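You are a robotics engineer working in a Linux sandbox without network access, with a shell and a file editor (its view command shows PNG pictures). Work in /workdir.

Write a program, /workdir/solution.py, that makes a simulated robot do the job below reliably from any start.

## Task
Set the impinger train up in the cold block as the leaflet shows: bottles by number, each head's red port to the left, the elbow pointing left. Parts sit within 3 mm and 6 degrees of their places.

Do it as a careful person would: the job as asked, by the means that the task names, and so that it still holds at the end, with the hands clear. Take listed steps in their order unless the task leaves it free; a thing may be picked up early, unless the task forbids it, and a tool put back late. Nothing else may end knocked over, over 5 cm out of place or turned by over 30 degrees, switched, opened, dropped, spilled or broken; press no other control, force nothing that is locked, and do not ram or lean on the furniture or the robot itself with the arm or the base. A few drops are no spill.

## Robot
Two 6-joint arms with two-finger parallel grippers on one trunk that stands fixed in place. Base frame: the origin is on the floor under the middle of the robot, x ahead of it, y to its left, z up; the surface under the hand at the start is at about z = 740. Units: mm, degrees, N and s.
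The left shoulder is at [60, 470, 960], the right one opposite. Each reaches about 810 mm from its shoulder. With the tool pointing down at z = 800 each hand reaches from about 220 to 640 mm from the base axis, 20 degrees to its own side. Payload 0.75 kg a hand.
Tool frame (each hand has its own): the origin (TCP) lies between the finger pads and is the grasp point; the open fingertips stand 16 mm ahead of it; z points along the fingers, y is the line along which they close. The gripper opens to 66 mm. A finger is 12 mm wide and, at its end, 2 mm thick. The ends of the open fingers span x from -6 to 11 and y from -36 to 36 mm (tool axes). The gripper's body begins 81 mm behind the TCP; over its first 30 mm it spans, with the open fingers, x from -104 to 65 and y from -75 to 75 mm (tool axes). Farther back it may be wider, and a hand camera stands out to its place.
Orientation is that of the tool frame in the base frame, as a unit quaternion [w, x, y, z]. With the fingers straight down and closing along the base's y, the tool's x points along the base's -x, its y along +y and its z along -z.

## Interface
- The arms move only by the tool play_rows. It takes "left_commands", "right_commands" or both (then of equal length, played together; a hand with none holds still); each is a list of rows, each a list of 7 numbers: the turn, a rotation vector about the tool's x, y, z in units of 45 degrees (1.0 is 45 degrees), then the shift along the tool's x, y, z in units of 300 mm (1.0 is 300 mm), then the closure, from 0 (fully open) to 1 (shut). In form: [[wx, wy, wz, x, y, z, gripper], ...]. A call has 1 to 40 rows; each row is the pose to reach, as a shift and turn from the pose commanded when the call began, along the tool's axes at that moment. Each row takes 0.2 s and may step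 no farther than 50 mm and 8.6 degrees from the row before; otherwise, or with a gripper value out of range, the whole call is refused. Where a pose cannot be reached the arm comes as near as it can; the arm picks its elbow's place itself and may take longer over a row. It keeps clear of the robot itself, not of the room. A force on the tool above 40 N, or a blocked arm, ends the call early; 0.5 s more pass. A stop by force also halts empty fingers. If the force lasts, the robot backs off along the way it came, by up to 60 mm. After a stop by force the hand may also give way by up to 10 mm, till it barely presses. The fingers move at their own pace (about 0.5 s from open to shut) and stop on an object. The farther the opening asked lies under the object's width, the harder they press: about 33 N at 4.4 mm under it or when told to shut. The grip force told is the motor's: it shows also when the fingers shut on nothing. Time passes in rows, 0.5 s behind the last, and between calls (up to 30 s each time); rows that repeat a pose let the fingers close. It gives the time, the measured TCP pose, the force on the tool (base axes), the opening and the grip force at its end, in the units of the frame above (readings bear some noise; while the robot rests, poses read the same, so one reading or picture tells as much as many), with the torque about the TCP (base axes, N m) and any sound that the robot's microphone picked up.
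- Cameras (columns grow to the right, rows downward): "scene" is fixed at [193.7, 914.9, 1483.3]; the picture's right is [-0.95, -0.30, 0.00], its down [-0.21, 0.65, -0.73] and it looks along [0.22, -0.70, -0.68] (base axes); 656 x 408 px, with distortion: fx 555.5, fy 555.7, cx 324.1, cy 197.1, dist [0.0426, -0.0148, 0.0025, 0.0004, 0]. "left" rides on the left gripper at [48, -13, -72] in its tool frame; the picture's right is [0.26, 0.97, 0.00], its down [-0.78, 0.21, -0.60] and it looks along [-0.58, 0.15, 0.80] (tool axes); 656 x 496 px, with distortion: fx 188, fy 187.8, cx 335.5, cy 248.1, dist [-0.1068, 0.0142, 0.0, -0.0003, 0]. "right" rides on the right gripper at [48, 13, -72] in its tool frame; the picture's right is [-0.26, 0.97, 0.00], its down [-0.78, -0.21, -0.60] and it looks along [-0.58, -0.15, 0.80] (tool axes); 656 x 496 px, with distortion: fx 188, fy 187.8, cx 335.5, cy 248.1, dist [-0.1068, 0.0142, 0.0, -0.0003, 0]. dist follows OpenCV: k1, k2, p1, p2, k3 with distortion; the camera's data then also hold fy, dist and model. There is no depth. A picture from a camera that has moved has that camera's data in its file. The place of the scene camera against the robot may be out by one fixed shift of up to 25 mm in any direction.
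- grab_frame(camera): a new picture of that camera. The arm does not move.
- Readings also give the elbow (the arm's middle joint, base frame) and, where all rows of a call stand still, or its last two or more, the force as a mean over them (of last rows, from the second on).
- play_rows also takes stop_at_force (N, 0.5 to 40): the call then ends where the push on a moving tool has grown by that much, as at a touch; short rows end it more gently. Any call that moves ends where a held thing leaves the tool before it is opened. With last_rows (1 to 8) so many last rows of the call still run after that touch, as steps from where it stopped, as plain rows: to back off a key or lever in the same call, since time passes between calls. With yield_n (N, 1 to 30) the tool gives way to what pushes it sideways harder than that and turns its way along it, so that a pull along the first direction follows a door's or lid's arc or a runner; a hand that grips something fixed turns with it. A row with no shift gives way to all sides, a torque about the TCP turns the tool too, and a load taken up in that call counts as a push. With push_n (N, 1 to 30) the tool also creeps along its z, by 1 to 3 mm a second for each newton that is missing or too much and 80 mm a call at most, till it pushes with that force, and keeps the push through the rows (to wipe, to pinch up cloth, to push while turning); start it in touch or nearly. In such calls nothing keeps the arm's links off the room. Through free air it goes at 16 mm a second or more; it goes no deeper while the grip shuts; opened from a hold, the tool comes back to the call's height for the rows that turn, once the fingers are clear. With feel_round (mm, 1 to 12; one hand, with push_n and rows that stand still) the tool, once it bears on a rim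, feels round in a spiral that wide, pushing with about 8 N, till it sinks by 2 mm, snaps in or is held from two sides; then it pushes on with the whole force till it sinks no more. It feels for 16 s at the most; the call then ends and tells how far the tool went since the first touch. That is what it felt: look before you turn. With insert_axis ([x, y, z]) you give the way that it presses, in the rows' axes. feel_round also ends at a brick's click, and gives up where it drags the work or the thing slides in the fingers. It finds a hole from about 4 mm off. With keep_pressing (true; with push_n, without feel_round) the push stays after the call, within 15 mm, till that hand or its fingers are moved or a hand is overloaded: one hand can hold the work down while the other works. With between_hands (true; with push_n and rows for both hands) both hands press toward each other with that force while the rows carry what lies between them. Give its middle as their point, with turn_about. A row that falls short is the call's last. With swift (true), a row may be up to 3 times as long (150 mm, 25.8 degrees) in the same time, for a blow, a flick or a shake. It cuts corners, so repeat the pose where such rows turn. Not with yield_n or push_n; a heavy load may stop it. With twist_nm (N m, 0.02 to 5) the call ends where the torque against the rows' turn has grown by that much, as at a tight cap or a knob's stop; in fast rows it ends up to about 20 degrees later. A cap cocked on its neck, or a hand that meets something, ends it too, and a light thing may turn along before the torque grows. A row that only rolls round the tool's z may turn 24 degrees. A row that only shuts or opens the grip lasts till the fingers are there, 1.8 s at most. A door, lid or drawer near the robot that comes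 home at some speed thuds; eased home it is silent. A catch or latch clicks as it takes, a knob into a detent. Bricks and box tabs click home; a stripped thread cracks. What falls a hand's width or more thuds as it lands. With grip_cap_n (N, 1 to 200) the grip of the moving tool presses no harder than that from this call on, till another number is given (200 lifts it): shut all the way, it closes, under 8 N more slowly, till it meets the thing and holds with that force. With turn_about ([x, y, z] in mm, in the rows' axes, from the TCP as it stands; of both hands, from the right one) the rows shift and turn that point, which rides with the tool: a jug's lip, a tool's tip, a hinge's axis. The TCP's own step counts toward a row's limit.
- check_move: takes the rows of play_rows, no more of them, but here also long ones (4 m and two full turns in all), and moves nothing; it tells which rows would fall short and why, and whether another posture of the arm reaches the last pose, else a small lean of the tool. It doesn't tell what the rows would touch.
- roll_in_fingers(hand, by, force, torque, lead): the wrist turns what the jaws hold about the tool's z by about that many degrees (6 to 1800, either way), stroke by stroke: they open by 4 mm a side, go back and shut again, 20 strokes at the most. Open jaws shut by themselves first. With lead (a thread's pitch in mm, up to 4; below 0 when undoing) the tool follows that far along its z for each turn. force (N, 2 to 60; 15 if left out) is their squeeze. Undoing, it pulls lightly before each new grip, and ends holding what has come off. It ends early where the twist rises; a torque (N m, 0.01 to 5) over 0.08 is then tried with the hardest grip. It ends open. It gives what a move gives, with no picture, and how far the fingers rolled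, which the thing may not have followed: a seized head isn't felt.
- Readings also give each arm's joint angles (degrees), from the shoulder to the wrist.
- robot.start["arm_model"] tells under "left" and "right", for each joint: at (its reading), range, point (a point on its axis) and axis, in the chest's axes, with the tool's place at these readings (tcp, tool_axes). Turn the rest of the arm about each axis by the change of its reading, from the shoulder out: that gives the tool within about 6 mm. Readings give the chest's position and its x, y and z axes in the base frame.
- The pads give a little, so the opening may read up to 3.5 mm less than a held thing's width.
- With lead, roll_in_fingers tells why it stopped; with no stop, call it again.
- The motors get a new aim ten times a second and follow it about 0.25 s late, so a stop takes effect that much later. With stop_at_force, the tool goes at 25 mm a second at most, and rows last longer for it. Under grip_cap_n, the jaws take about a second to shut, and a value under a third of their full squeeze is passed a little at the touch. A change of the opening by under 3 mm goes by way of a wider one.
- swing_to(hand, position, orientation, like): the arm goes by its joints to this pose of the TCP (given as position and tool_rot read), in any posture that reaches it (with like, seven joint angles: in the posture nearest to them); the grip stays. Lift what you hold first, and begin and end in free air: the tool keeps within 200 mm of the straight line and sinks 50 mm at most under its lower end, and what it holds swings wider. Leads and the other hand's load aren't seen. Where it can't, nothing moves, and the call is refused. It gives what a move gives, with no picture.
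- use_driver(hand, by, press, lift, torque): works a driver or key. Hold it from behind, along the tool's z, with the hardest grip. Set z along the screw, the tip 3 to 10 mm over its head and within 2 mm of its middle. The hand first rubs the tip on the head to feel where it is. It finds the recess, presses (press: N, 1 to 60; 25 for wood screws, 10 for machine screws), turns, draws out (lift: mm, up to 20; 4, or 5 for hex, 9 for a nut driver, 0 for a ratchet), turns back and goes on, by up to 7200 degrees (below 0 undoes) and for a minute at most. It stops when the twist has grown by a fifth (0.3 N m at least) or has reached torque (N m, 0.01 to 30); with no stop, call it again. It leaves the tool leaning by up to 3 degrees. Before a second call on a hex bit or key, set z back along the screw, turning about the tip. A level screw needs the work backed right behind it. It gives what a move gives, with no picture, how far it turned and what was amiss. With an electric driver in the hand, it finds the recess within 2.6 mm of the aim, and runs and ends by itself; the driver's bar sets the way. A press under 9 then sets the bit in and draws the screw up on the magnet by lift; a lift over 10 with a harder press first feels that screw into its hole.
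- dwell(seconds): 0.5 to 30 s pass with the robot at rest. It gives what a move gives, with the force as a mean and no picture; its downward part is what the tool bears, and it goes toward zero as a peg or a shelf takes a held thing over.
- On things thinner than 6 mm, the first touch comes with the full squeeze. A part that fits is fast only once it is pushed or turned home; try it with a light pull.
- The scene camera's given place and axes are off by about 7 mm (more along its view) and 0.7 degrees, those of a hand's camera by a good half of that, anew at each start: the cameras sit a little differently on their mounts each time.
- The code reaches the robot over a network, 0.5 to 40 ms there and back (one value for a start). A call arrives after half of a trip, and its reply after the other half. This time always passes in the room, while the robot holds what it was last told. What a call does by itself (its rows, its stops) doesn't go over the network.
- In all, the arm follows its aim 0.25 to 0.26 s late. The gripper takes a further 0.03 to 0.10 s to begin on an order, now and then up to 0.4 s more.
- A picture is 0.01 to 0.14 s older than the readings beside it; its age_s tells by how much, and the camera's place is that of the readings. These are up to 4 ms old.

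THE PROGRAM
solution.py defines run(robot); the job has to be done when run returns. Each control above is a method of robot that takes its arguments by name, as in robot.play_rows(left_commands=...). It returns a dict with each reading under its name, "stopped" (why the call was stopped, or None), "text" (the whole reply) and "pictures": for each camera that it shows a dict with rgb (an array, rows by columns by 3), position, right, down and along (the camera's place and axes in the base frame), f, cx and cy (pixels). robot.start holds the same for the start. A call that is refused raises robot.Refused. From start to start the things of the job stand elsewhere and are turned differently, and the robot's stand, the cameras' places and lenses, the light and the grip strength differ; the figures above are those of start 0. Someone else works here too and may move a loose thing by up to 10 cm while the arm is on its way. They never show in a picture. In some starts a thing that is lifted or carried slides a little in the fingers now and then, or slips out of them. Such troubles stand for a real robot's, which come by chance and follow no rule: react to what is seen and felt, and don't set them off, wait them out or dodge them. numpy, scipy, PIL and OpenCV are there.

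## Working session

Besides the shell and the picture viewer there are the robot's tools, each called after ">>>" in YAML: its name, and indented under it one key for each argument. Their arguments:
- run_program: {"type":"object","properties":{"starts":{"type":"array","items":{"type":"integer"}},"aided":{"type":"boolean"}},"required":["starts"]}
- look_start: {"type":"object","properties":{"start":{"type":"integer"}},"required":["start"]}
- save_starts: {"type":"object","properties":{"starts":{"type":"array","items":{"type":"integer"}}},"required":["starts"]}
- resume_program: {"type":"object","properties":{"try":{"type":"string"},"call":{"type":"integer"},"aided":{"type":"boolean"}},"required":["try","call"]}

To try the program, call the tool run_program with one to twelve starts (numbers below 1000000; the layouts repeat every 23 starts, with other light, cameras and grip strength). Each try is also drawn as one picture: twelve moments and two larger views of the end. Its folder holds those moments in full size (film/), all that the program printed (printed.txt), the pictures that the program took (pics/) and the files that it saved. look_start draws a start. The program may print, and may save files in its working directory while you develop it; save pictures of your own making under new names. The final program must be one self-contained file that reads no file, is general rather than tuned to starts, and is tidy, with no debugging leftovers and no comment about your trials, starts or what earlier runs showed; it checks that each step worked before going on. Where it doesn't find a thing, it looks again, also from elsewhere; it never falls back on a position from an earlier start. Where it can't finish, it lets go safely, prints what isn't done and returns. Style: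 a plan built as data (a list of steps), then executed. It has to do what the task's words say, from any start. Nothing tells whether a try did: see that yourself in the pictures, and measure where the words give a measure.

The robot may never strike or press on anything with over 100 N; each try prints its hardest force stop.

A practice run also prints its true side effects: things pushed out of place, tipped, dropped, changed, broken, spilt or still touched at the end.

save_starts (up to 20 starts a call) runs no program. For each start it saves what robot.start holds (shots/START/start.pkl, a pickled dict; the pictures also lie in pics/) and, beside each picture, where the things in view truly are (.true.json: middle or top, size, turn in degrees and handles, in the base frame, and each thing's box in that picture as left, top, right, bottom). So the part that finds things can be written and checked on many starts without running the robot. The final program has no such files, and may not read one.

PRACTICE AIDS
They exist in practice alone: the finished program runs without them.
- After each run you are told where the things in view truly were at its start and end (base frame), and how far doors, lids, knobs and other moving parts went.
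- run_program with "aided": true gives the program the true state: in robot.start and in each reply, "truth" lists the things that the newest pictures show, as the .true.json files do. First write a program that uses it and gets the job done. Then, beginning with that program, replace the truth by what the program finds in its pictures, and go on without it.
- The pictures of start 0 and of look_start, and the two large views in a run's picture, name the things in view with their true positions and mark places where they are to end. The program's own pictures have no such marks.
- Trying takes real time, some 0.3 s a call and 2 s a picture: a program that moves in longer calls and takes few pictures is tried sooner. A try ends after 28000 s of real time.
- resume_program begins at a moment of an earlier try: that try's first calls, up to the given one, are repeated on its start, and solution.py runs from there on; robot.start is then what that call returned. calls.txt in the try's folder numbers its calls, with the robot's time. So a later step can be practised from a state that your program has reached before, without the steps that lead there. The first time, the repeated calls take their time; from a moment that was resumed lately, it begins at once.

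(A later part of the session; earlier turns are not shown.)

```bash
cd /workdir && cat src/s5_belief.py src/s6_arms.py
```

```text
# ---------------------------------------------------------------- what is known, and how well

CAMERA_MOUNT = {"left": pose_of([48.33, -12.79, -72.33, -31.2, -23.98, 72.39]),
                "right": pose_of([48.33, 12.79, -72.33, -25.72, -33.39, 100.82])}
JOINT_PLAY = np.array([0.06, 0.12, 0.12, 0.2, 0.2, 0.2])


def variances(mm, degrees):
    """Covariance of a twist from its standard deviations, each one number or three."""
    return np.diag(np.r_[np.broadcast_to(mm, 3), np.broadcast_to(degrees, 3)] ** 2.0)


class Thing:
    """A rigid thing; its pose is in the base frame or, while a hand holds it, in that tool's."""

    def __init__(self, kind, pose):
        self.kind, self.pose, self.holder, self.slots = kind, pose, None, None
        self.doubts = 0            # pictures in a row that failed to show it


class Belief:
    """A Kalman filter over both arms' joint errors, their cameras' mounts and all things' poses."""
    OFFSET, PLAY, MOUNT, BASE, ARM_SIZE = np.arange(6), np.arange(6, 12), np.arange(12, 18), np.arange(18, 21), 21
    ARM_PRIOR = np.r_[np.full(6, 1.8), JOINT_PLAY, 3, 3, 5, np.full(3, 0.35), np.full(3, 1.2)] ** 2

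    def __init__(self):
        self.errors = {hand: np.zeros(self.ARM_SIZE) for hand in HANDS}
        self.first = {hand: i * self.ARM_SIZE for i, hand in enumerate(HANDS)}
        self.reading = {hand: None for hand in HANDS}
        self.things = []
        self.cov = np.diag(np.tile(self.ARM_PRIOR, 2))

    # ---- arms

    def arm_moved(self, hand, reading):
        """Takes new joint readings; the joints' play is forgotten as they turn."""
        if self.reading[hand] is not None:
            keep = np.exp(-np.abs(reading - self.reading[hand]) / 30)
            slots = self.first[hand] + self.PLAY
            self.errors[hand][self.PLAY] *= keep
            self.cov[slots] *= keep[:, None]
            self.cov[:, slots] *= keep
            self.cov[slots, slots] += JOINT_PLAY ** 2 * (1 - keep ** 2)
        self.reading[hand] = reading

    def _joint_error(self, hand):
        return self.errors[hand][self.OFFSET] + self.errors[hand][self.PLAY]

    def tool(self, hand, q=None):
        """The tool's true pose, now or at other readings."""
        joints = (self.reading[hand] if q is None else q) + self._joint_error(hand)
        return shift(*self.errors[hand][self.BASE]) @ tool_pose(hand, joints)

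    def posture(self, hand, pose):
        """The readings at which the tool truly has a pose."""
        return posture(hand, shift(*-self.errors[hand][self.BASE]) @ pose) - self._joint_error(hand)

    def forearm(self, hand, q=None):
        return link_frames(hand, (self.reading[hand] if q is None else q) + self._joint_error(hand))[2]

    def jacobian(self, hand, point):
        return jacobian(hand, self.reading[hand] + self._joint_error(hand), point)

    def mount(self, hand):
        return CAMERA_MOUNT[hand] @ pose_of(self.errors[hand][self.MOUNT])

    def camera(self, hand):
        return self.tool(hand) @ self.mount(hand)

    def _tool_slope(self, hand):
        """The tool's twist about the base's origin per unit of every unknown."""
        slope, first = np.zeros((6, len(self.cov))), self.first[hand]
        slope[:, first + self.OFFSET] = slope[:, first + self.PLAY] = self.jacobian(hand, np.zeros(3))
        slope[:3, first + self.BASE] = np.eye(3)
        return slope

    def _camera_slope(self, hand):
        slope = self._tool_slope(hand)
        slope[:, self.first[hand] + self.MOUNT] = adjoint(self.camera(hand))
        return slope

    # ---- things

    def place(self, thing):
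        return self.tool(thing.holder) @ thing.pose if thing.holder else thing.pose

    def slope(self, thing, camera=None):
        """The thing's twist in its own axes, against the base or a camera, per unit of every unknown."""
        outer = self._tool_slope(thing.holder) if thing.holder else np.zeros((6, len(self.cov)))
        if camera:
            outer -= self._camera_slope(camera)
        slope = adjoint(inverse(self.place(thing))) @ outer
        if thing.slots is not None:
            slope[:, thing.slots] += np.eye(6)
        return slope

    def spread(self, thing, camera=None):
        slope = self.slope(thing, camera)
        return slope @ self.cov @ slope.T

    def add(self, thing, spread):
        thing.slots = len(self.cov) + np.arange(6)
        self.cov = np.pad(self.cov, (0, 6))
        self.things.append(thing)
        self.loosen(thing, spread)

    def remove(self, thing):
        self.cov = np.delete(np.delete(self.cov, thing.slots, 0), thing.slots, 1)
        self.things.remove(thing)
        for other in self.things:
            other.slots = other.slots - 6 * (other.slots[0] > thing.slots[0])
        thing.slots = None

    def loosen(self, thing, spread):
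        self.cov[np.ix_(thing.slots, thing.slots)] += spread

    def hand_to(self, thing, holder):
        """The thing goes into a hand, or out of it, at the place where it is."""
        place, slope = self.place(thing), self.slope(thing)
        if holder:
            slope -= adjoint(inverse(place)) @ self._tool_slope(holder)
        change = np.eye(len(self.cov))
        change[thing.slots] = slope
        self.cov = change @ self.cov @ change.T
        thing.holder, thing.pose = holder, inverse(self.tool(holder)) @ place if holder else place

    # ---- learning

    def learn(self, slope, information, evidence):
        """Takes in a measurement of slope @ unknowns, given in information form."""
        cross = self.cov @ slope.T
        damping = np.linalg.inv(np.eye(len(slope)) + information @ slope @ cross)
        change = cross @ damping @ evidence
        self.cov -= cross @ damping @ information @ cross.T
        self.cov = (self.cov + self.cov.T) / 2
        for hand in HANDS:
            self.errors[hand] += change[self.first[hand]:][:self.ARM_SIZE]
        for thing in self.things:
            thing.pose = thing.pose @ pose_of(change[thing.slots])

    def assume(self, thing, pose, spread, base=None):
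        """Takes in that the thing has about this pose, in the base frame or on another thing."""
        slope = self.slope(thing)
        if base:
            pose = self.place(base) @ pose
            slope -= adjoint(inverse(self.place(thing)) @ self.place(base)) @ self.slope(base)
        information = np.linalg.inv(spread)
        self.learn(slope, information, information @ twist_of(inverse(self.place(thing)) @ pose))

    def see(self, thing, hand, fit, floor):
        """Takes in a fit from that hand's camera, trusting it no better than floor."""
        evidence = fit.information @ twist_of(inverse(self.place(thing)) @ fit.pose) + fit.pull
        soften = np.linalg.inv(np.eye(6) + fit.information @ floor)
        self.learn(self.slope(thing, hand), soften @ fit.information, soften @ evidence)


# ---------------------------------------------------------------- driving the arms

# A joint comes to rest SAG beyond its command, give or take FRICTION against the way it came.
SAG = np.array([0, 1.25, 0.65, 0, 0, 0])
FRICTION = np.array([0.25, 0.85, 0.5, 0.1, 0.12, 0.25])
STIFFNESS = np.array([14, 45, 45, 12, 17, 5.0])        # N mm per square degree
NUDGE = np.array([2, 2, 2, 6, 6, 6.0])                  # how readily each joint takes part in a small correction
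WRIST = np.arange(6) > 2


class Arms:
    """Commands in joint space, turned into rows; every reply goes into the belief."""

    def __init__(self, robot, belief):
        self.robot, self.belief = robot, belief
        self.command = dict.fromkeys(HANDS)
        self.closure = dict.fromkeys(HANDS, 0.0)
        self.width = {}
        self._note(robot.start)
        self.picture_shift = {
            hand: robot.start["pictures"][hand]["position"] - (self._read(robot.start, hand) @ CAMERA_MOUNT[hand])[:3, 3]
            for hand in HANDS}

    @staticmethod
    def _read(reply, hand):
        pose = shift(*reply[f"{hand}_position"])
        pose[:3, :3] = Rotation.from_quat(np.roll(reply[f"{hand}_tool_rot"], -1)).as_matrix()
        return pose

    def _note(self, reply):
        for hand in HANDS:
            self._note_pose(hand, self._read(reply, hand))
            self.width[hand] = reply[f"{hand}_width"]

    def _note_pose(self, hand, pose):
        q = posture(hand, pose)
        if not np.isnan(q).any():
            self.belief.arm_moved(hand, q)

    def bodies(self, hand):
        """The fingers, the palm and the forearm as (shape, pose)."""
        tool, elbow = self.belief.tool(hand), self.belief.forearm(hand)
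        return [(finger_bulk(max(0, round(self.width[hand]))), tool), (PALM[hand], tool), (FOREARM, elbow)]

    def picture(self, hand):
        picture = self.robot.grab_frame(camera=hand)["pictures"][hand]
        pose = shift(*(picture["position"] - self.picture_shift[hand]))
        pose[:3, :3] = Rotation.from_matrix(np.c_[picture["right"], picture["down"], picture["along"]]).as_matrix()
        self._note_pose(hand, pose @ inverse(CAMERA_MOUNT[hand]))
        return picture

    def swing(self, hand, q):
        """Goes to a command by the joints, so that the command is exactly known from then on."""
        pose = tool_pose(hand, q)
        orientation = np.roll(Rotation.from_matrix(pose[:3, :3]).as_quat(), 1)
        try:
            self._note(self.robot.swing_to(hand=hand, position=pose[:3, 3].tolist(), orientation=orientation.tolist(),
                                           like=np.insert(q, 2, 0).tolist()))
        except self.robot.Refused as refusal:
            raise Trouble(f"the {hand} arm can't swing: {refusal}")
        self.command[hand] = q

    def _commanded(self, hand):
        """The arm's command; if a stop has left it unknown, the arm gets a new one where it stands."""
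        if self.command[hand] is None:
            q = self.belief.reading[hand] - SAG
            with contextlib.suppress(Trouble):
                self.swing(hand, q)
            return q
        return self.command[hand]

    def _send(self, hand, rows, **options):
        self.command[hand] = None
        try:
            reply = self.robot.play_rows(**{f"{hand}_commands": rows}, **options)
        except self.robot.Refused as refusal:
            raise Trouble(f"the {hand} arm's move was refused: {refusal}")
        self._note(reply)
        self.closure[hand] = rows[-1][6]
        return reply

    def play(self, hand, commands, step=40.0, rest=0, closures=()):
        """Goes through joint commands, at most step mm a row, and stays for rest rows."""
        path, known = [self._commanded(hand)], self.command[hand] is not None
        for q in commands:
            poses = tool_pose(hand, np.linspace(path[-1], q, 9))
            gaps = np.array([twist_of(t) for t in inverse(poses[:-1]) @ poses[1:]])
            count = int(8.2 * max(norm(gaps[:, :3], axis=1).max() / step, norm(gaps[:, 3:], axis=1).max() / 8)) + 1
            path += list(np.linspace(path[-1], q, count + 1)[1:])
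        closures = [self.closure[hand]] * (len(path) - 1) + list(closures)
        closures += closures[-1:] * rest
        path += path[-1:] * (len(closures) + 1 - len(path))
        for first in range(0, len(closures), 40):
            poses = tool_pose(hand, np.array(path[first:first + 41]))
            twists = [twist_of(t) for t in inverse(poses[0]) @ poses[1:]]
            rows = [[*(t[3:] / 45).tolist(), *(t[:3] / 300).tolist(), float(c)] for t, c in zip(twists, closures[first:])]
            reply = self._send(hand, rows)
            if reply["stopped"] or "out of reach" in reply["text"]:
                raise Trouble(f"the {hand} arm stopped: {reply['stopped'] or 'out of reach'}")
            self.command[hand] = path[first + len(rows)] if known else None

    def travel(self, hand, postures, step=40.0, rest=2):
        """Goes through postures in free air, easing off at each."""
        commands, last = [], self.belief.reading[hand]
        for q in postures:
            commands += [q - SAG + FRICTION * np.tanh((q - last) / 2)] * 2
            last = q
        self.play(hand, commands, step, rest)

    def line(self, hand, pose, step=10.0):
        """Takes the tool straight to a pose."""
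        self._commanded(hand)
        start = self.belief.tool(hand)
        twist = twist_of(inverse(start) @ pose)
        count = int(norm(twist[:3]) / step) + 1
        qs = self.belief.posture(hand, np.array([start @ pose_of(twist * k / count) for k in range(1, count + 1)]))
        if joint_room(qs).min() < -2:
            raise Trouble(f"the {hand} arm can't go straight there")
        lead = FRICTION * np.tanh(np.diff(np.vstack([self.belief.reading[hand], qs]), axis=0) * count / 0.3)
        self.play(hand, qs - SAG + lead, rest=1)

    def _slope(self, hand, focus):
        return self.belief.jacobian(hand, moved(self.belief.tool(hand), focus))

    def miss(self, hand, pose, focus):
        """Shift of the focus (a point in the tool's frame) and turn that are still lacking."""
        tool = self.belief.tool(hand)
        return np.r_[moved(pose, focus) - moved(tool, focus), twist_of(pose @ inverse(tool))[3:]]

    def trim(self, hand, pose, focus, mm, degrees, tries, sway=0.5):
        """Nudges the joints till the focus is within mm (across, in height) of where the pose has it.

        The height counts along the way that the shoulder sinks. The wrist does it alone where it can,
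        and a fading sway frees it from its friction. Returns by how much the focus is off across.
        """
        weights = np.diag(1 / np.repeat([*mm, degrees], (2, 1, 3)))
        weights[:2, 2] = self.sinking(hand, focus)[0][:2] / mm[0]
        for left in range(tries, -1, -1):
            miss = weights @ self.miss(hand, pose, focus)
            if not left or max(norm(miss[:2]), abs(miss[2]), norm(miss[3:])) < 1:
                return norm(miss[:2]) * mm[0]
            slope = weights @ self._slope(hand, focus)
            for joints in (WRIST, WRIST | (np.arange(6) == 1), np.ones(6)):
                change = np.linalg.solve((slope * joints).T @ (slope * joints) + np.diag(NUDGE ** -2), miss @ slope * joints)
                if np.abs(miss - slope @ change).max() < 0.8:
                    break
            aim = self.belief.reading[hand] - SAG + change + FRICTION * np.tanh(change / 0.15) * ~WRIST
            fading = np.outer((1, -0.8, 0.6, -0.45, 0.3, 0), sway * np.sign(change) * WRIST * (np.abs(change) > 0.1))
            self.play(hand, aim + fading, rest=1)

    def sinking(self, hand, focus):
        """How a point in the tool's frame goes, per mm of height lost, when the shoulder alone lowers it."""
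        way = self._slope(hand, focus)[:3, 1]
        return way / -way[2], 1 / -way[2]

    def sink(self, hand, focus, depth):
        """Lowers the tool by the shoulder alone, so that the other joints stay as they were trimmed."""
        turn = np.outer(np.linspace(0, depth * self.sinking(hand, focus)[1], 4) + FRICTION[1], np.arange(6) == 1)
        self.play(hand, self.belief.reading[hand] - SAG + turn, rest=1)

    def press(self, hand, force, focus):
        """Pushes down with about that force at a point in the tool's frame."""
        slope = self._slope(hand, focus)
        push = -force * slope[2] / STIFFNESS
        self.play(hand, [self.belief.reading[hand] - SAG + push + FRICTION * np.tanh(push / 0.2)], step=8, rest=2)

    def feel(self, hand, force, radius):
        """Lets the hand push down and feel round for a hole."""
        down = -tool_pose(hand, self.belief.reading[hand])[2, :3]
        self._send(hand, [[0.0] * 6 + [self.closure[hand]]] * 5, push_n=force, feel_round=radius, insert_axis=down.tolist())

    def relax(self, hand):
        """Takes the strain out of the arm where it stands."""
        self.play(hand, [self.belief.reading[hand] - SAG])

    def open_to(self, hand, opening):
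        closure = float(np.clip(1 - opening / OPENING, 0, 1))
        if abs(closure - self.closure[hand]) > 0.01:
            self.play(hand, [], closures=[closure] * 3)

    def shut(self, hand, width):
        """Closes gently on something that wide, then squeezes."""
        self.play(hand, [], closures=[*np.linspace(self.closure[hand], 1 - max(width - 3, 0) / OPENING, 5)[1:], 1, 1, 1])


def tool_at(x, y, z, heading, pitch, roll=0):
    """A tool pose: fingers down, pitched outward toward the heading, rolled about themselves."""
    return shift(x, y, z) @ spin(2, heading) @ spin(1, -pitch) @ POINTING_DOWN @ spin(2, roll)


def own_side(hand, x, y, z, heading, pitch, roll=0):
    """A tool pose given for the left hand, mirrored for the right one."""
    side = SIDE[hand]
    return tool_at(x, side * y, z, side * heading, pitch, side * roll)


PARKED, SHOWING = (290, 540, 1080, 0, 10), (350, 60, 1020, -60, 40)
SURVEY = ((330, 60, 990, -45, 20, -30), (480, 90, 980, -35, 30, 25), (290, 270, 980, -20, 8), (520, 290, 975, -10, 15, -50),
          (540, 480, 975, 0, 10, 30), (310, 500, 980, -10, 8, 10))
```

```bash
cd /workdir && cat src/s7_search.py src/s8_eyes.py; cat sc.py; cat lk.py
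```

```text
# ---------------------------------------------------------------- finding things in pictures

def _merits():
    """What it says for a pose if a surface of one colour (row) shows as another (column)."""
    merit = np.full((len(COLOURS), len(COLOURS)), -0.4)
    merit[:, GREY], merit[:, WHITE], merit[:, BLACK] = -1, -0.7, 0
    np.fill_diagonal(merit, 1)
    merit[WHITE, GREY], merit[ORANGE, YELLOW], merit[YELLOW, ORANGE] = -0.6, 0.3, 0.3
    merit[PALE] = merit[WHITE]
    return merit


MERIT = _merits()
WORKSPACE = (255, 820), (-570, 650)


@functools.lru_cache(maxsize=None)
def marks(shape):
    """Some points of a shape's coloured skin; each colour gets a fair say."""
    points, normals, colours = shape.skin(max(2.5, shape.size / 20))
    chosen, weights = [], []
    for colour in set(colours) - {GREY, GLASS, PLAIN}:
        own = np.flatnonzero(colours == colour)
        some = np.random.default_rng(0).permutation(own)[:int(7 * len(own) ** 0.5)]
        chosen += list(some)
        weights += [len(own) ** 0.5 / len(some) * (1 if colour >= RED else 0.2)] * len(some)
    return points[chosen], normals[chosen], colours[chosen], np.array(weights) / sum(weights)


def agreement(views, shape, poses):
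    """For each pose, how well the pictures show the shape's colours where it would have them."""
    points, normals, colours, weights = marks(shape)
    world, facing = moved(poses, points), normals @ np.swapaxes(poses[:, :3, :3], 1, 2)
    score = np.zeros(len(poses))
    for view in views:
        uv, inside = view.project(world)
        column, row = np.moveaxis(np.where(inside[..., None], uv + 0.5, 0).astype(int), -1, 0)
        area = np.maximum((facing * unit(view.eye - world)).sum(-1), 0)
        score += (area * inside * MERIT[colours, view.labels[row, column]]) @ weights
    return 4 * score / len(views)


def climb(views, shape, pose, spread, rounds=4, draws=70, seed=0):
    """Random search from a pose for better agreement. Returns the agreement and the pose."""
    rng, root = np.random.default_rng(seed), np.linalg.cholesky(spread)
    centre = np.zeros(6)
    for scale in 0.6 ** np.arange(rounds):
        twists = centre + scale * rng.normal(size=(draws, 6)) @ root.T * np.linspace(0, 1.3, draws)[:, None] ** 0.5
        scores = agreement(views, shape, pose @ poses_of(twists)) - 0.005 * (np.linalg.solve(root, twists.T) ** 2).sum(0)
        best = np.argsort(-scores)[:4]
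        centre = twists[best].mean(0)
    return scores[best[0]], pose @ pose_of(centre)


def about(pose, point, mm, degrees):
    """Covariance in a pose's axes of errors that are given in base axes about one of its points."""
    carry = adjoint(inverse(pose) @ shift(*moved(pose, point)))
    return carry @ variances(mm, degrees) @ carry.T


def tally(views, colour, heights):
    """On a grid over the table: the points, how many views show the colour there, and their share."""
    xs, ys = (np.arange(*span, 5.0) for span in WORKSPACE)
    grid = np.stack(np.meshgrid(xs, ys, TABLE + np.array(heights), indexing="ij"), -1)
    votes, voters = np.zeros((2, *grid.shape[:3]), np.float32)
    for view in views:
        mask = cv2.dilate((view.labels == colour).astype(np.uint8), np.ones((3, 3), np.uint8)) > 0
        near = np.nonzero(norm(grid - view.eye, axis=-1) < 540)
        uv, inside = view.project(grid[near])
        column, row = np.where(inside[:, None], uv + 0.5, 0).astype(int).T
        votes[near] += inside & mask[row, column]
        voters[near] += inside & (mask | (view.labels != BLACK))[row, column]
    return grid, votes, votes / (voters + 0.7)


def seeds(views, kind, colour):
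    """Places where several views agree on one of a kind's colours."""
    points, _, colours = kind.shape.skin(4.0)
    blur = points[colours == colour].std(0).max() / 8 + 0.7
    grid, votes, share = tally(views, colour, kind.heights)
    weight = np.where(votes >= min(2, len(views)), share ** 3, 0)
    flat = cv2.GaussianBlur(weight.max(2), (0, 0), blur)
    peaks = np.argwhere((flat >= cv2.dilate(flat, np.ones((5, 5), np.uint8))) & (flat > 0.004))
    found = []
    for i, j in sorted(peaks, key=lambda p: -flat[tuple(p)]):
        levels = weight[max(i - 2, 0):i + 3, max(j - 2, 0):j + 3].sum((0, 1)) ** 2 + 1e-9
        seed = np.r_[grid[i, j, 0, :2], grid[i, j, :, 2] @ levels / levels.sum()]
        if len(found) < 3 + 3 * kind.count and all(norm(seed - other) > 15 for other in found):
            found.append(seed)
    return found


def plate_pose(views, kind, cell=3.0):
    """Where a pale rectangular top lies: the views are laid over each other at its height and its rim is sought."""
    xs, ys = (np.arange(low - 60, high + 60, cell) for low, high in WORKSPACE)
    grid = np.stack(np.meshgrid(xs, ys, [TABLE + kind.heights[0]], indexing="ij"), -1)[:, :, 0]
    slopes, total = 0, 0.3
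    for view in views:
        uv, inside = view.project(grid)
        level = view.colours(uv).min(-1)
        slope = np.array(np.gradient(cv2.GaussianBlur(np.log(level + 0.1), (0, 0), 0.7)))
        weight = cv2.erode((inside & (level > 0.5)).astype(np.uint8), np.ones((3, 3), np.uint8))
        weight = weight / (1 + (norm(grid - view.eye, axis=-1) / 350) ** 4)
        slopes, total = slopes + weight * slope / (norm(slope, axis=0) + 0.03), total + weight
    slopes = [cv2.GaussianBlur(np.float32(slope / total), (0, 0), 0.8) for slope in slopes]
    half, best = kind.shape.high[:2], (0.2, None)
    steps = cell * np.arange(-(norm(half) // cell) - 2, norm(half) // cell + 3)
    around = np.stack(np.meshgrid(steps, steps, indexing="ij"), -1)
    for yaw in range(0, 180, 2):
        plate = np.clip(0.5 - (np.abs(around @ spin(2, yaw)[:2, :2]) - half).max(-1) / cell, 0, 1)
        score = sum(cv2.filter2D(slope, -1, np.float32(rim), borderType=cv2.BORDER_CONSTANT)
                    for slope, rim in zip(slopes, np.gradient(plate))) * cell / (4 * half.sum())
        i, j = np.unravel_index(score.argmax(), score.shape)
        if score[i, j] > best[0]:
            best = score[i, j], shift(xs[i], ys[j], TABLE) @ spin(2, yaw)
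    return best[1]


def clearest(views, point, count, colour=None):
    """The views that show a point nearest and unhidden, above all those that have the colour there."""
    around = np.array(list(itertools.product((-5, 0, 5), repeat=3)))

    def distance(view):
        uv, inside = view.project(point + np.vstack([around, 3 * around]))
        column, row = (uv[inside] + 0.5).astype(int).T
        clear = (~view.dark[row, column]).sum() / len(uv) * (1 if colour in view.labels[row, column] else 0.7)
        return norm(point - view.eye) / (clear ** 2 + 0.01)
    ranked = sorted((distance(view), i) for i, view in enumerate(views))
    return [views[i] for far, i in ranked[:count] if far < 1800]


def shown(view, shape, pose):
    """How much a view shows of a shape: its visible share over its distance squared."""
    uv, inside = view.project(moved(pose, marks(shape)[0]))
    column, row = (uv[inside] + 0.5).astype(int).T
    return (~view.dark[row, column]).sum() / len(uv) * (300 / norm(moved(pose, shape.middle) - view.eye)) ** 2


def guesses(kind, colour, seed):
    """Every way that a thing may rest with that colour at the seed; and that colour's points on it."""
    points, _, colours = kind.shape.skin(4.0)
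    key = points[colours == colour].mean(0)
    poses = []
    for rest in kind.rests:
        upright_and_alike = rest[2, 2] > 0.99 and len(kind.turns) > 1
        headings = np.arange(0, kind.turns[1] if upright_and_alike else 360, 15)
        pose = spin(2, headings) @ rest
        pose[:, :2, 3] = seed[:2] - (pose[:, :3, :3] @ key)[:, :2]
        pose[:, 2, 3] = TABLE - (points @ rest[2, :3]).min()
        poses.append(pose)
        above = seed[2] - moved(pose[0], key)[2]
        if kind.holds and 5 < above < (200 if rest[2, 2] > 0.99 else BLOCK_TOP + 10):
            poses.append(shift(z=above) @ pose)
    return np.concatenate(poses), points[colours == colour]


def rough_poses(views, kind, colour, seed, height, degrees):
    """Poses near a seed that agree best with the views' colours: score, pose and spread, best first."""
    poses, patch = guesses(kind, colour, seed)
    mm, found = 4 + 0.6 * patch.std(0).max(), []
    for pose in poses[np.argsort(-agreement(views, kind.shape, poses))]:
        if len(found) < 6 and all(difference(kind, pose, other)[1] > 35 for other in found):
            found.append(pose)
    spreads = [about(pose, patch.mean(0), (mm, mm, height), degrees) for pose in found]
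    return sorted(((*climb(views, kind.shape, p, s), s) for p, s in zip(found, spreads)), key=lambda c: -c[0])


def identify(views, kind, colour, seed, known):
    """The best fit of a kind near a seed, with its merit, or None."""
    rough, best = rough_poses(views, kind, colour, seed, 4, (6, 6, 8)), None
    for score, pose, spread in rough[:3]:
        if score > max(0.1, 0.7 * rough[0][0]):
            score, pose = climb(views, kind.shape, pose, spread / 3, 5, 90)
            fit = fit_shape(views, kind.shape, pose, spread / 6, known)
            if fit and 0.3 < fit.support < 0.75:
                fit = fit_shape(views, kind.shape, fit.pose, spread / 6, known)
            if fit and (best is None or fit.support + score / 2 > best[0]):
                best = fit.support + score / 2, fit
    if best and kind in BOTTLES:
        over = shift(z=sum(BAND)) @ spin(0, 180)
        other = fit_shape(views, kind.shape, best[1].pose @ over, about(best[1].pose @ over, Z * BAND[1], 0.5, 2), known)
        if other and other.count / other.expected > best[1].count / best[1].expected:
            best = best[0], other
    return best


def difference(kind, pose, other, point=0 * Z):
    """Distance at a point and angle between two poses of a thing, leaving out turns that keep it the same."""
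    gap = inverse(other) @ pose
    distance = norm(moved(gap, point) - point)
    if len(kind.turns) > 2:
        return distance, angle_between(gap[:3, 2], Z)
    return distance, min(norm(twist_of(gap @ spin(2, turn))[3:]) for turn in kind.turns)


# ---------------------------------------------------------------- looking

SLIDING, NUDGING = variances(0.25, 0.5), variances(0.04, 0.02)     # how far things may go between two looks
DOUBTS = 2                     # after so many pictures that fail to show a thing it is checked


class Eyes:
    """Takes pictures with the hand cameras and keeps the belief in line with them."""

    def __init__(self, arms, belief):
        self.arms, self.belief = arms, belief
        self.suspects = []
        self.grey = dict.fromkeys(HANDS, np.full(3, 120.0, np.float32))

    def bodies(self, without=None):
        return [(t.kind.shape, self.belief.place(t)) for t in self.belief.things if t is not without]

    def of_kind(self, kind):
        return [thing for thing in self.belief.things if thing.kind is kind]

    def shoot(self, hand):
        view = View(self.arms.picture(hand), self.belief.camera(hand))
        view.hand, view.opening, view.grey = hand, self.arms.width[hand], self.grey[hand]
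        view.readings = dict(self.belief.reading)
        view.balance()
        self.grey[hand] = view.grey
        self._aim(view)
        return view

    def _aim(self, view):
        """Gives a view the camera's and the hands' places as now believed."""
        other = OTHER[view.hand]
        view.pose = self.belief.camera(view.hand)
        view.robot_parts = [(finger_looks(view.opening), self.belief.tool(view.hand))] + self.arms.bodies(other)

    def _revisit(self, views, visit):
        """Goes through earlier views as if the arms stood where they were taken."""
        now = dict(self.belief.reading)
        for view in views:
            for hand in HANDS:
                self.belief.arm_moved(hand, view.readings[hand])
            self._aim(view)
            visit(view)
        for hand in HANDS:
            self.belief.arm_moved(hand, now[hand])

    def see_fingers(self, view):
        """Finds how the camera sits on its hand from where it sees the fingertips."""
        fingers = Thing(Kind("fingers", finger_looks(view.opening), (), ()), np.eye(4))
        fingers.holder, view.robot_parts = view.hand, []
        spread = self.belief.spread(fingers, view.hand)
        fit = fit_shape([view], fingers.kind.shape, self.belief.place(fingers), spread + variances(0.3, 0.1), [])
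        if fit and fit.support > 0.8:
            self.belief.see(fingers, view.hand, fit, variances(0.8, 1.0))
        self._aim(view)

    def fit(self, view, thing, spread):
        """The thing's outline fitted near where it is believed to be, or None if it is out of sight."""
        shape, pose = thing.kind.shape, self.belief.place(thing)
        reach = norm(moved(pose, shape.middle) - view.eye)
        if reach > 260 + 2 * shape.size or not view.project(moved(pose, marks(shape)[0]))[1].any():
            return None
        others = self.bodies(thing)
        if np.trace(spread[:3, :3]) ** 0.5 + np.trace(spread[3:, 3:]) ** 0.5 * RAD * shape.size < reach / 25:
            return fit_shape([view], shape, pose, spread, others)
        best = None
        for seed, scale in enumerate((1, 2, 4)):
            start = climb([view], shape, pose, scale * spread, 5 + seed, 120, seed)[1]
            fit = fit_shape([view], shape, start, spread / 4, others)
            best = fit if best is None or (fit and fit.support > best.support) else best
            if best is None or best.support > 0.8:
                break
        return best

    def track(self, view, thing, astray=None):
        """Fits a thing where it is believed to be or, failing that, up to astray (mm, degrees) from there.

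        True if it is there, False if not, None if the view doesn't tell.
        """
        middle = thing.kind.shape.middle
        spread = 1.5 * self.belief.spread(thing, view.hand) + about(thing.pose, middle, 0.3, 0.2)
        fit = self.fit(view, thing, spread)
        if astray and fit and fit.support < 0.88:
            wide = about(thing.pose, middle, *astray)
            other = self.fit(view, thing, spread + wide)
            if other and other.support > max(0.7, fit.support + 0.1) and other.count > fit.count:
                self.belief.loosen(thing, wide)
                fit = other
        self.last_fit = fit
        if fit is None or fit.expected < 25 or abs(fit.support - 0.53) < 0.12:
            return None
        if fit.support > 0.53:
            self._take_in(view, thing, fit)
        thing.doubts = 0 if fit.support > 0.53 else thing.doubts + 1
        return thing.doubts == 0

    def look(self, hand, watched=()):
        """Takes a picture and tracks all that it shows, the watched things with more care. Returns the verdicts."""
        view, verdicts = self.shoot(hand), {}
        for thing in sorted(self.belief.things, key=lambda t: (t.holder != hand, -t.kind.shape.size)):
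            self.belief.loosen(thing, SLIDING if thing.holder else NUDGING)
            verdicts[thing] = self.track(view, thing, (5, 10) if thing.holder or thing in watched else None)
        return verdicts

    def review(self, views, things):
        """Tracks things through earlier views, and forgets those that the views show to be gone."""
        verdicts = {thing: [] for thing in things}
        self._revisit(views, lambda view: [verdicts[thing].append(self.track(view, thing)) for thing in things])
        for thing, found in verdicts.items():
            if True in found:
                thing.doubts = 0
            elif found.count(False) >= DOUBTS:
                self.belief.remove(thing)

    def _take_in(self, view, thing, fit):
        shape = thing.kind.shape
        sight = np.r_[shape.middle - moved(inverse(fit.pose), view.eye), 0, 0, 0]
        floor = about(fit.pose, shape.middle, 0.1 + norm(sight) / 1200, (6 + norm(sight) / 20) / shape.size)
        self.belief.see(thing, view.hand, fit, floor + np.outer(sight, sight) * 0.006 ** 2)
        self._aim(view)

    def find(self, views, kind):
        """Adds the things of a kind that the belief lacks and that the views show beyond the known ones."""
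        known, found, things = self.bodies(), [], []
        for colour in kind.keys:
            for seed in seeds(views, kind, colour):
                clear = clearest(views, seed, 4, colour)
                taken = any(kind.shape.distance(moved(inverse(f.pose), seed[None])) < 8 for _, f in found if f.support > 0.7)
                result = identify(clear, kind, colour, seed, known) if clear and not taken else None
                if result and result[1].support > 0.55 and result[1].expected > 40:
                    found.append(result)
                elif result:
                    self.suspects.append((result[0], kind, seed))
            if sum(fit.support > 0.7 for _, fit in found) >= self.lacking(kind):
                break
        for _, fit in sorted(found, key=lambda f: -f[0]):
            points = moved(fit.pose, marks(kind.shape)[0])
            inside = [(shape.distance(moved(inverse(pose), points)) < (1 if shape is kind.shape else -2)).mean()
                      for shape, pose in self.bodies()]
            if self.lacking(kind) and max(inside, default=0) < 0.15:
                things.append(Thing(kind, fit.pose))
                self.belief.add(things[-1], about(fit.pose, kind.shape.middle, 3, min(6, 200 / kind.shape.size)))
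        return things

    def lacking(self, kind):
        return kind.count - len(self.of_kind(kind))

    def find_block(self, views):
        """Finds the block roughly in all views, then calibrates the arms on it view by view."""
        belief = self.belief
        self._revisit([v for hand in HANDS for v in [v for v in views if v.hand == hand][:3]], self.see_fingers)
        self._revisit(views, lambda view: None)
        rough = [found for seed in seeds(views, BLOCK, BLUE)
                 for found in rough_poses(clearest(views, seed, 8) or views, BLOCK, BLUE, seed, 1, (0.1, 0.1, 10))]
        loose, fits = variances((25, 25, 0.2), (0.03, 0.03, 6)), []
        for _, pose, _ in sorted(rough, key=lambda c: -c[0])[:4]:
            block = Thing(BLOCK, self._flat(pose))
            for view in clearest(views, pose[:3, 3], 3):
                self._revisit([view], lambda v: fits.append((self.fit(v, block, loose + belief.spread(block, v.hand)), v)))
        fits = [(fit, view) for fit, view in fits if fit and fit.support > 0.85 and fit.count > 100]
        if not fits:
            return None
        fit, first = max(fits, key=lambda f: f[0].count * f[0].support ** 4)
        block = Thing(BLOCK, self._flat(fit.pose))
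        belief.add(block, loose)
        self._revisit([first], lambda view: self._take_in(view, block, fit))
        ranked = sorted((view for view in views if view is not first), key=lambda view: -shown(view, BLOCK.shape, block.pose))
        self._revisit(ranked, lambda view: self.track(view, block))
        block.doubts = 0
        return block

    @staticmethod
    def _flat(pose):
        return shift(*pose[:2, 3], TABLE) @ spin(2, np.degrees(np.arctan2(pose[1, 0], pose[0, 0])))

    def find_all(self, views, wanted=(RACK, BOARD, *PARTS)):
        """Looks for all that the belief lacks; the larger things calibrate the arms for the smaller."""
        self.suspects = []
        for group in ([RACK, BOARD, ICE_PACK] + BOTTLES, [DRYER, ELBOW, BRIDGE], [HEAD]):
            kinds, things, rest = [kind for kind in group if kind in wanted and self.lacking(kind)], [], []
            if kinds:
                self._revisit(views, lambda view: rest.append(view.without(self.bodies())))
            for kind in kinds:
                things += self.find(rest, kind) if kind.holds else self.find_plate(views, kind)
            if things:
                self._revisit(views, lambda view: [self.track(view, thing) for thing in things])

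    def find_plate(self, views, kind):
        pose = plate_pose(views, kind)
        if pose is None:
            return []
        thing = Thing(kind, pose)
        self.belief.add(thing, variances((4, 4, 0.6), (0.1, 0.1, 1.5)))
        return [thing]
"""score aided runs from the last truth seen of each thing"""
import pickle,sys,glob,numpy as np
def score(things):
    b=[t for t in things if t['name']=='cold block'][0]; a=np.radians(b['yaw']); Rm=np.array([[np.cos(a),-np.sin(a)],[np.sin(a),np.cos(a)]]); c=np.array(b['centre'][:2])
    W=[(i-1.5)*70 for i in range(4)]
    want=[('ice pack',x,34,787.5,180) for x in(-70,70)]+[(n+' impinger bottle',x,-22,800,0) for n,x in zip(('red','yellow','green','purple'),W)]+[('impinger head',x,-22,822,360) for x in W]+[('bridge tube',x+35,-22,889,180) for x in W[:3]]+[('inlet elbow',W[0]-21.3,-22,883,360),('drying tube',W[3]+12,-22,904,0)]
    out=[]; worst=[0,0]
    for n,x,y,z,m in want:
        p=np.r_[c+Rm@[x,y],z]; cs=[(np.linalg.norm(np.array(t['centre'])-p),i) for i,t in enumerate(things) if t['name']==n]
        if not cs or min(cs)[0]>15: out.append('NO '+n.split()[-1]+'%d'%x); continue
        d,t=min(cs)[0],things[min(cs)[1]]; dy=(t['yaw']-b['yaw']+m/2)%m-m/2 if m else 0; an=max(abs(dy),t.get('tilt',0)); worst=np.maximum(worst,[d,an])
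        if d>2.1 or an>3.5: out.append('%s%d d%.1f a%.0f t%d'%(n.split()[-1],x,d,dy,t.get('tilt',0)))
    return 'worst %.1f mm %.0f deg '%tuple(worst)+'; '.join(out)
if __name__=='__main__':
  for f in sorted(sum([glob.glob('runs/%s_*'%a) for a in sys.argv[1:]],[])):
    L=pickle.load(open(f+'/log.pkl','rb')); T=[r['truth'] for n,k,r in L if n=='grab_frame' and r.get('truth')][::-1]; things=list(T[0])
    for t in sum(T[1:6],[]):
        if not any(o['name']==t['name'] and np.linalg.norm(np.subtract(o['centre'],t['centre']))<30 for o in things): things.append(t)
    print(f[5:],score(things))
from dv import *
KINDS={k.name:k for k in PARTS+[BLOCK,RACK,BOARD]}
class Run:
    def __init__(s,folder):
        s.R=Replay('runs/'+folder); s.looks={l[0]:l for l in pickle.load(open('runs/'+folder+'/looks.pkl','rb'))}
    def view(s,i):
        _,hand,pose,grey,things,tool=s.looks[i]; v=View(s.R.reply(i)['pictures'][hand],pose); v.grey=grey; v.hand=hand
        j=max(k for k in range(i+1) if hand+'_width' in s.R.log[k][2]); v.opening=s.R.log[j][2][hand+'_width']
        v.robot_parts=[(finger_looks(v.opening),tool)]; v.tool=tool
        return v,[(KINDS[n],p) for n,p in things]
    def near(s,i,name=None):
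        v,th=s.view(i); c=[t for t in th if name is None or t[0].name.startswith(name)]
        t=min(c,key=lambda t:norm(moved(t[1],t[0].shape.middle)-v.tool[:3,3])); return v,t,[(k.shape,p) for k,p in th if p is not t[1]]
def marked(v,shape,pose,others):
    o=Outline(v,shape,pose,others); found,_,trust,hidden=o.measure(pose,1.5); met=(trust>.15)&(abs(found)<1); P=moved(pose,o.points)
    return [(P[met&~hidden],(0,255,0)),(P[~met&~hidden],(255,0,255)),(P[hidden],(0,255,255))]
def show(items,half=45,S=330,n=4,plain=True):
    ims=[]
    for folder,i,name,c in items:
        v,(k,p),others=Run(folder).near(i,name); c=moved(p,np.array(c if c is not None else k.shape.middle,float))
        if plain: ims.append(crop(v,c,half,S))
        ims.append(crop(v,c,half,S,marked(v,k.shape,p,others)))
    sheet(ims,n)
class NoRobot:
    Refused=Exception
    def __init__(s): s.start=pickle.load(open('/workdir/shots/0/start.pkl','rb'))
def job_of(things,st=None):
    J=Job(NoRobot(),build_plan()); B=J.belief
    for n,p,*h in things:
        t=Thing(KINDS[n],p); t.holder=h[0] if h else None; B.add(t,variances(1,1))
    J.block=J.eyes.of_kind(BLOCK)[0]
    for h in HANDS: B.reading[h]=posture(h,own_side(h,*PARKED))
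    if st:
        B.errors,B.reading,J.arms.width=st['errors'],st['reading'],st['width']
        for s,i in zip(J.plan,st['steps']): s.thing=None if i is None else B.things[i]
        if st['held']:
            h,p,pt=st['held']; t=[t for t in B.things if t.holder==h][0]; J.held=Leg(t,h,Grasp(p,[o for o in t.kind.holds if o.point==pt][0]))
    return J
def state(folder,i=-1):
    S=pickle.load(open('runs/%s/states.pkl'%folder,'rb')); st=S[-1] if i<0 else [s for s in S if s['i']==i][0]
    J=job_of(st['things'],st); return J,([J.belief.things[k] for k in st['args'][0]],st['args'][1],J.held)
COL={GREY:(150,150,150),BLACK:(0,0,0),WHITE:(255,255,255),PALE:(200,200,200),PLAIN:(120,120,120),RED:(0,0,255),ORANGE:(0,140,255),YELLOW:(0,220,255),GREEN:(0,200,0),CYAN:(255,220,80),BLUE:(255,60,0),PURPLE:(200,0,160)}
def top(bodies,c,half,S=400,side=False):
    im=np.full((S,S,3),60,np.uint8); P=np.vstack([moved(p,s.skin(3.0)[0]) for s,p in bodies]); C=np.concatenate([s.skin(3.0)[2] for s,p in bodies])
    for i in np.argsort(P[:,2]):
        u,v=S/2-(P[i,1]-c[1])*S/2/half,S/2-(P[i,0]-c[0])*S/2/half
        if 0<=u<S and 0<=v<S: cv2.circle(im,(int(u),int(v)),1,COL.get(C[i],(230,200,200)),-1)
    return im
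def scene(s):
    import c4
    B,A,E,V=c4.load(s); return job_of([(t.kind.name,t.pose) for t in B.things])
```

```bash
cd /workdir && export OMP_NUM_THREADS=1 && ls runs/019_start14 && cat h3.py && python sc.py 019 018 && grep -n "=====\|SEAT\|TROUBLE\|route" runs/019_start14/diary.txt | sed -n 1,90p
```

```text
calls.txt
diary.txt
film
film.png
log.pkl
looks.pkl
pics
printed.txt
solution.py
states.pkl
import pickle,sys,numpy as np
def truths(folder,name,lo=0,hi=1e9):
    L=pickle.load(open('runs/%s/log.pkl'%folder,'rb')); last=None
    for i,(n,k,r) in enumerate(L):
        if n=='grab_frame' and lo<=i<=hi and 'truth' in r:
            T=r['truth']; T=T['things'] if isinstance(T,dict) else T
            c=sorted((tuple(int(x) for x in t['centre']),int(t.get('tilt',0)),int(t.get('yaw',0))) for t in T if name in t['name'])
            if c!=last: print(i,c)
            last=c
if __name__=='__main__': truths(sys.argv[1],sys.argv[2],*map(int,sys.argv[3:]))
018_start0 worst 0.0 mm 0 deg NO pack-70; NO pack70; NO bottle-105; NO bottle-35; NO bottle35; NO bottle105; NO head-105; NO head-35; NO head35; NO head105; NO tube-70; NO tube0; NO tube70; NO elbow-126; NO tube117
018_start15 worst 1.0 mm 0 deg NO pack70; NO bottle-105; NO bottle-35; NO bottle35; NO bottle105; NO head-105; NO head-35; NO head35; NO head105; NO tube-70; NO tube0; NO tube70; NO elbow-126; NO tube117
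018_start7 worst 1.3 mm 3 deg NO tube70; NO elbow-126; NO tube117
018_start8 worst 1.5 mm 3 deg 
019_start0 worst 1.8 mm 3 deg 
019_start1 worst 1.1 mm 1 deg NO head105; NO tube-70; NO tube0; NO tube70; NO elbow-126; NO tube117
019_start14 worst 1.4 mm 6 deg head-35 d1.0 a6 t0
019_start15 worst 1.4 mm 3 deg 
019_start22 worst 1.1 mm 3 deg 
019_start3 worst 1.7 mm 5 deg head-105 d0.9 a5 t0
019_start4 worst 1.1 mm 1 deg NO head105; NO tube-70; NO tube0; NO tube70; NO elbow-126; NO tube117
019_start6 worst 1.7 mm 2 deg 
6:  45.2 #28 route 4.3 right h2 o22 [ 594. -207.  757.] tilt 66 pitch 25 skew 0 [ 0. 20. 55.]
11:  92.1 #37 TROUBLE in shut the right arm stopped: stopped in row 4 (right hand): the held thing left the tool; the commanded pose is now the measured one
14:  94.8 #39 route 4.6 right h2 o22 [ 593. -206.  756.] tilt 66 pitch 22 skew 0 [10. 17. 55.]
23: 131.3 #55 ===== ice pack into slot 1 cpu 57
24: 131.3 #55 route 1.8 left h5 o34 [612. 370. 739.] tilt 0 pitch 45 skew 0 [ 0.  0. 55.]
31: 160.0 #67 route 1.1 left h5 o34
41: 196.2 #89   SEAT [ 0.4  0.6 -0.1] 0.2 deg
42: 196.2 #89 ===== ice pack into slot 2 cpu 60
43: 196.2 #89 route 12.1 right h10 o52 > left h11 o34 > right h5 o34 [661. -56. 740.] tilt 0 pitch 50 skew 21 [ 0.  0. 55.]
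50: 215.4 #99 route 8.1 right h10 o34 > left h11 o34 > right h5 o34
58: 239.6 #114 route 4.3 left h11 o34 > right h5 o34
66: 264.4 #127 route 0.5 right h5 o34
76: 302.4 #149   SEAT [ 0.8 -0.   0.6] 0.9 deg
77: 302.4 #149 ===== bottle 1 into well 1 cpu 65
80: 312.2 #152 route 0.6 left h0 o56 [309. 225. 740.] tilt 1 pitch 14 skew 0 [ 0.  0. 55.]
87: 331.2 #163 route 0.1 left h0 o56
97: 349.1 #175   SEAT [-0.3 -0.7  0.9] 0.4 deg
98: 349.1 #175 ===== bottle 2 into well 2 cpu 68
99: 349.1 #175 route 1.2 left h0 o56 [397. 167. 740.] tilt 0 pitch 30 skew 0 [ 0.  0. 55.]
106: 364.4 #185 route 0.4 left h0 o56
116: 402.2 #207   SEAT [ 0.2 -0.6  0.2] 0.5 deg
117: 402.2 #207 ===== bottle 3 into well 3 cpu 71
118: 402.2 #207 route 0.7 right h0 o56 [392.  36. 740.] tilt 0 pitch 15 skew 0 [ 0.  0. 55.]
125: 425.2 #218 route 0.2 right h0 o56
135: 443.6 #231   SEAT [-0.6  1.1  0.8] 0.5 deg
136: 443.6 #231 ===== bottle 4 into well 4 cpu 75
137: 443.6 #231 route 6.4 left h2 o56 > right h0 o56 [516. 239. 741.] tilt 5 pitch 58 skew 0 [ 0.  0. 55.]
144: 477.3 #247 route 5.8 left h2 o56 > right h0 o56
152: 499.5 #259 TROUBLE in do the bottle 4 doesn't sit in the fingers as it did
157: 528.9 #267 ===== bottle 4 into well 4 cpu 79
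158: 528.9 #267 route 1.0 right h0 o56
168: 556.8 #281   SEAT [-1.   1.8  0.8] 1.3 deg
169: 556.8 #281 ===== head onto bottle 1 cpu 82
170: 556.8 #281 route 2.9 right h0 o58 [ 367. -256.  833.] tilt 1 pitch 46 skew 0 [ -0.  -5. 100.]
177: 590.5 #298 route 0.7 right h0 o58
192: 621.4 #320   SEAT [-0.6  1.1 -0.2] 1.5 deg
193: 621.4 #320 ===== head onto bottle 2 cpu 90
194: 621.4 #320 route 2.4 right h0 o58 [ 516. -255.  833.] tilt 1 pitch 30 skew 0 [ -0.  -5. 100.]
201: 641.0 #332 route 0.6 right h0 o58
216: 672.8 #354   SEAT [1.4 0.1 0.1] 2.7 deg
217: 672.8 #354 ===== head onto bottle 3 cpu 97
218: 672.8 #354 route 8.2 right h3 o22 > left h0 o58 [ 412. -145.  761.] tilt 79 pitch 34 skew 0 [  0.   0. 104.]
225: 698.2 #365 route 6.9 right h3 o22 > left h0 o58
233: 730.1 #383 route 1.3 left h0 o58
248: 766.3 #404   SEAT [-0.9 -1.3  0.1] 1.1 deg
249: 766.3 #404 ===== head onto bottle 4 cpu 108
250: 766.3 #404 route 16.3 right h3 o28 > left h0 o58 > right h0 o58 [ 645. -216.  762.] tilt 80 pitch 28 skew 5 [  0.   0. 104.]
257: 801.5 #416 route 9.0 right h3 o22 > left h0 o58 > right h0 o58
262: 818.3 #422 TROUBLE in do the head is not to be seen where it was
269: 869.6 #436 ===== head onto bottle 4 cpu 119
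270: 869.6 #436 route 8.6 right h3 o22 > left h0 o58 > right h0 o58
278: 904.5 #454 route 4.2 left h0 o58 > right h0 o58
281: 923.7 #460 TROUBLE in do the head has moved
283: 927.0 #462 ===== head onto bottle 4 cpu 123
284: 927.0 #462 route 4.3 left h0 o58 > right h0 o58
286: 933.6 #465 TROUBLE in do the right arm can't reach there
288: 936.1 #466 ===== head onto bottle 4 cpu 125
289: 936.1 #466 route 4.4 left h0 o58 > right h0 o58
297: 955.9 #478 route 0.5 right h0 o58
312: 996.5 #502   SEAT [ 0.1 -0.4 -0. ] 4.3 deg
313: 996.5 #502 ===== bridge from head 1 to head 2 cpu 131
314: 996.5 #502 route 0.8 left h0 o26 [ 311. -119.  741.] tilt 0 pitch 30 skew 0 [ 0.  0. 55.]
321:1017.2 #512 route 0.2 left h0 o26
331:1052.3 #532 TROUBLE in do the bridge has slipped
337:1079.4 #543 ===== bridge from head 1 to head 2 cpu 135
338:1079.4 #543 route 8.2 left h7 o20 > right h5 o29 > left h0 o26
346:1106.0 #556 route 4.1 right h5 o29 > left h0 o26
354:1139.3 #573 route 0.3 left h0 o26
367:1196.7 #596 TROUBLE in do the bridge has not gone home
369:1201.5 #599 ===== bridge from head 1 to head 2 cpu 141
370:1201.5 #599 route 1.7 left h0 o26
381:1217.2 #612   SEAT [-0.5 -0.8  1.1] 0.3 deg
382:1217.2 #612 ===== bridge from head 2 to head 3 cpu 143
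383:1217.2 #612 route 1.5 right h0 o26 [ 729. -396.  743.] tilt 0 pitch 45 skew 0 [ 0.  0. 55.]
390:1236.8 #622 route 0.4 right h0 o26
401:1270.6 #642   SEAT [ 0.1 -0.2  0.2] 0.6 deg
402:1270.6 #642 ===== bridge from head 3 to head 4 cpu 146
403:1270.6 #642 route 6.0 right h0 o26 [ 752. -303.  742.] tilt 0 pitch 64 skew 0 [ 0.  0. 55.]
410:1289.6 #651 route 1.2 right h0 o26
421:1320.1 #666   SEAT [ 0.2 -0.   0.6] 1.1 deg
422:1320.1 #666 ===== elbow onto head 1 cpu 149
423:1320.1 #666 route 9.1 right h0 o29 > left h2 o21 [ 305. -404.  743.] tilt 2 pitch 14 skew 0 [ 0.  0. 55.]
430:1347.5 #680 route 8.1 right h0 o29 > left h2 o21
438:1370.5 #692 route 3.7 left h2 o21
449:1404.5 #709   SEAT [0.8 0.  0.5] 2.1 deg
450:1404.5 #709 ===== drying tube onto head 4 cpu 153
451:1404.5 #709 route 8.8 right h2 o30 > left h1 o36 [ 485. -346.  749.] tilt 81 pitch 24 skew 0 [ 17. -10.  97.]
458:1433.0 #723 route 6.0 right h2 o30 > left h1 o36
466:1458.8 #737 route 2.2 left h1 o36
477:1485.3 #750   SEAT [1.1 1.  0.8] 1.8 deg
```

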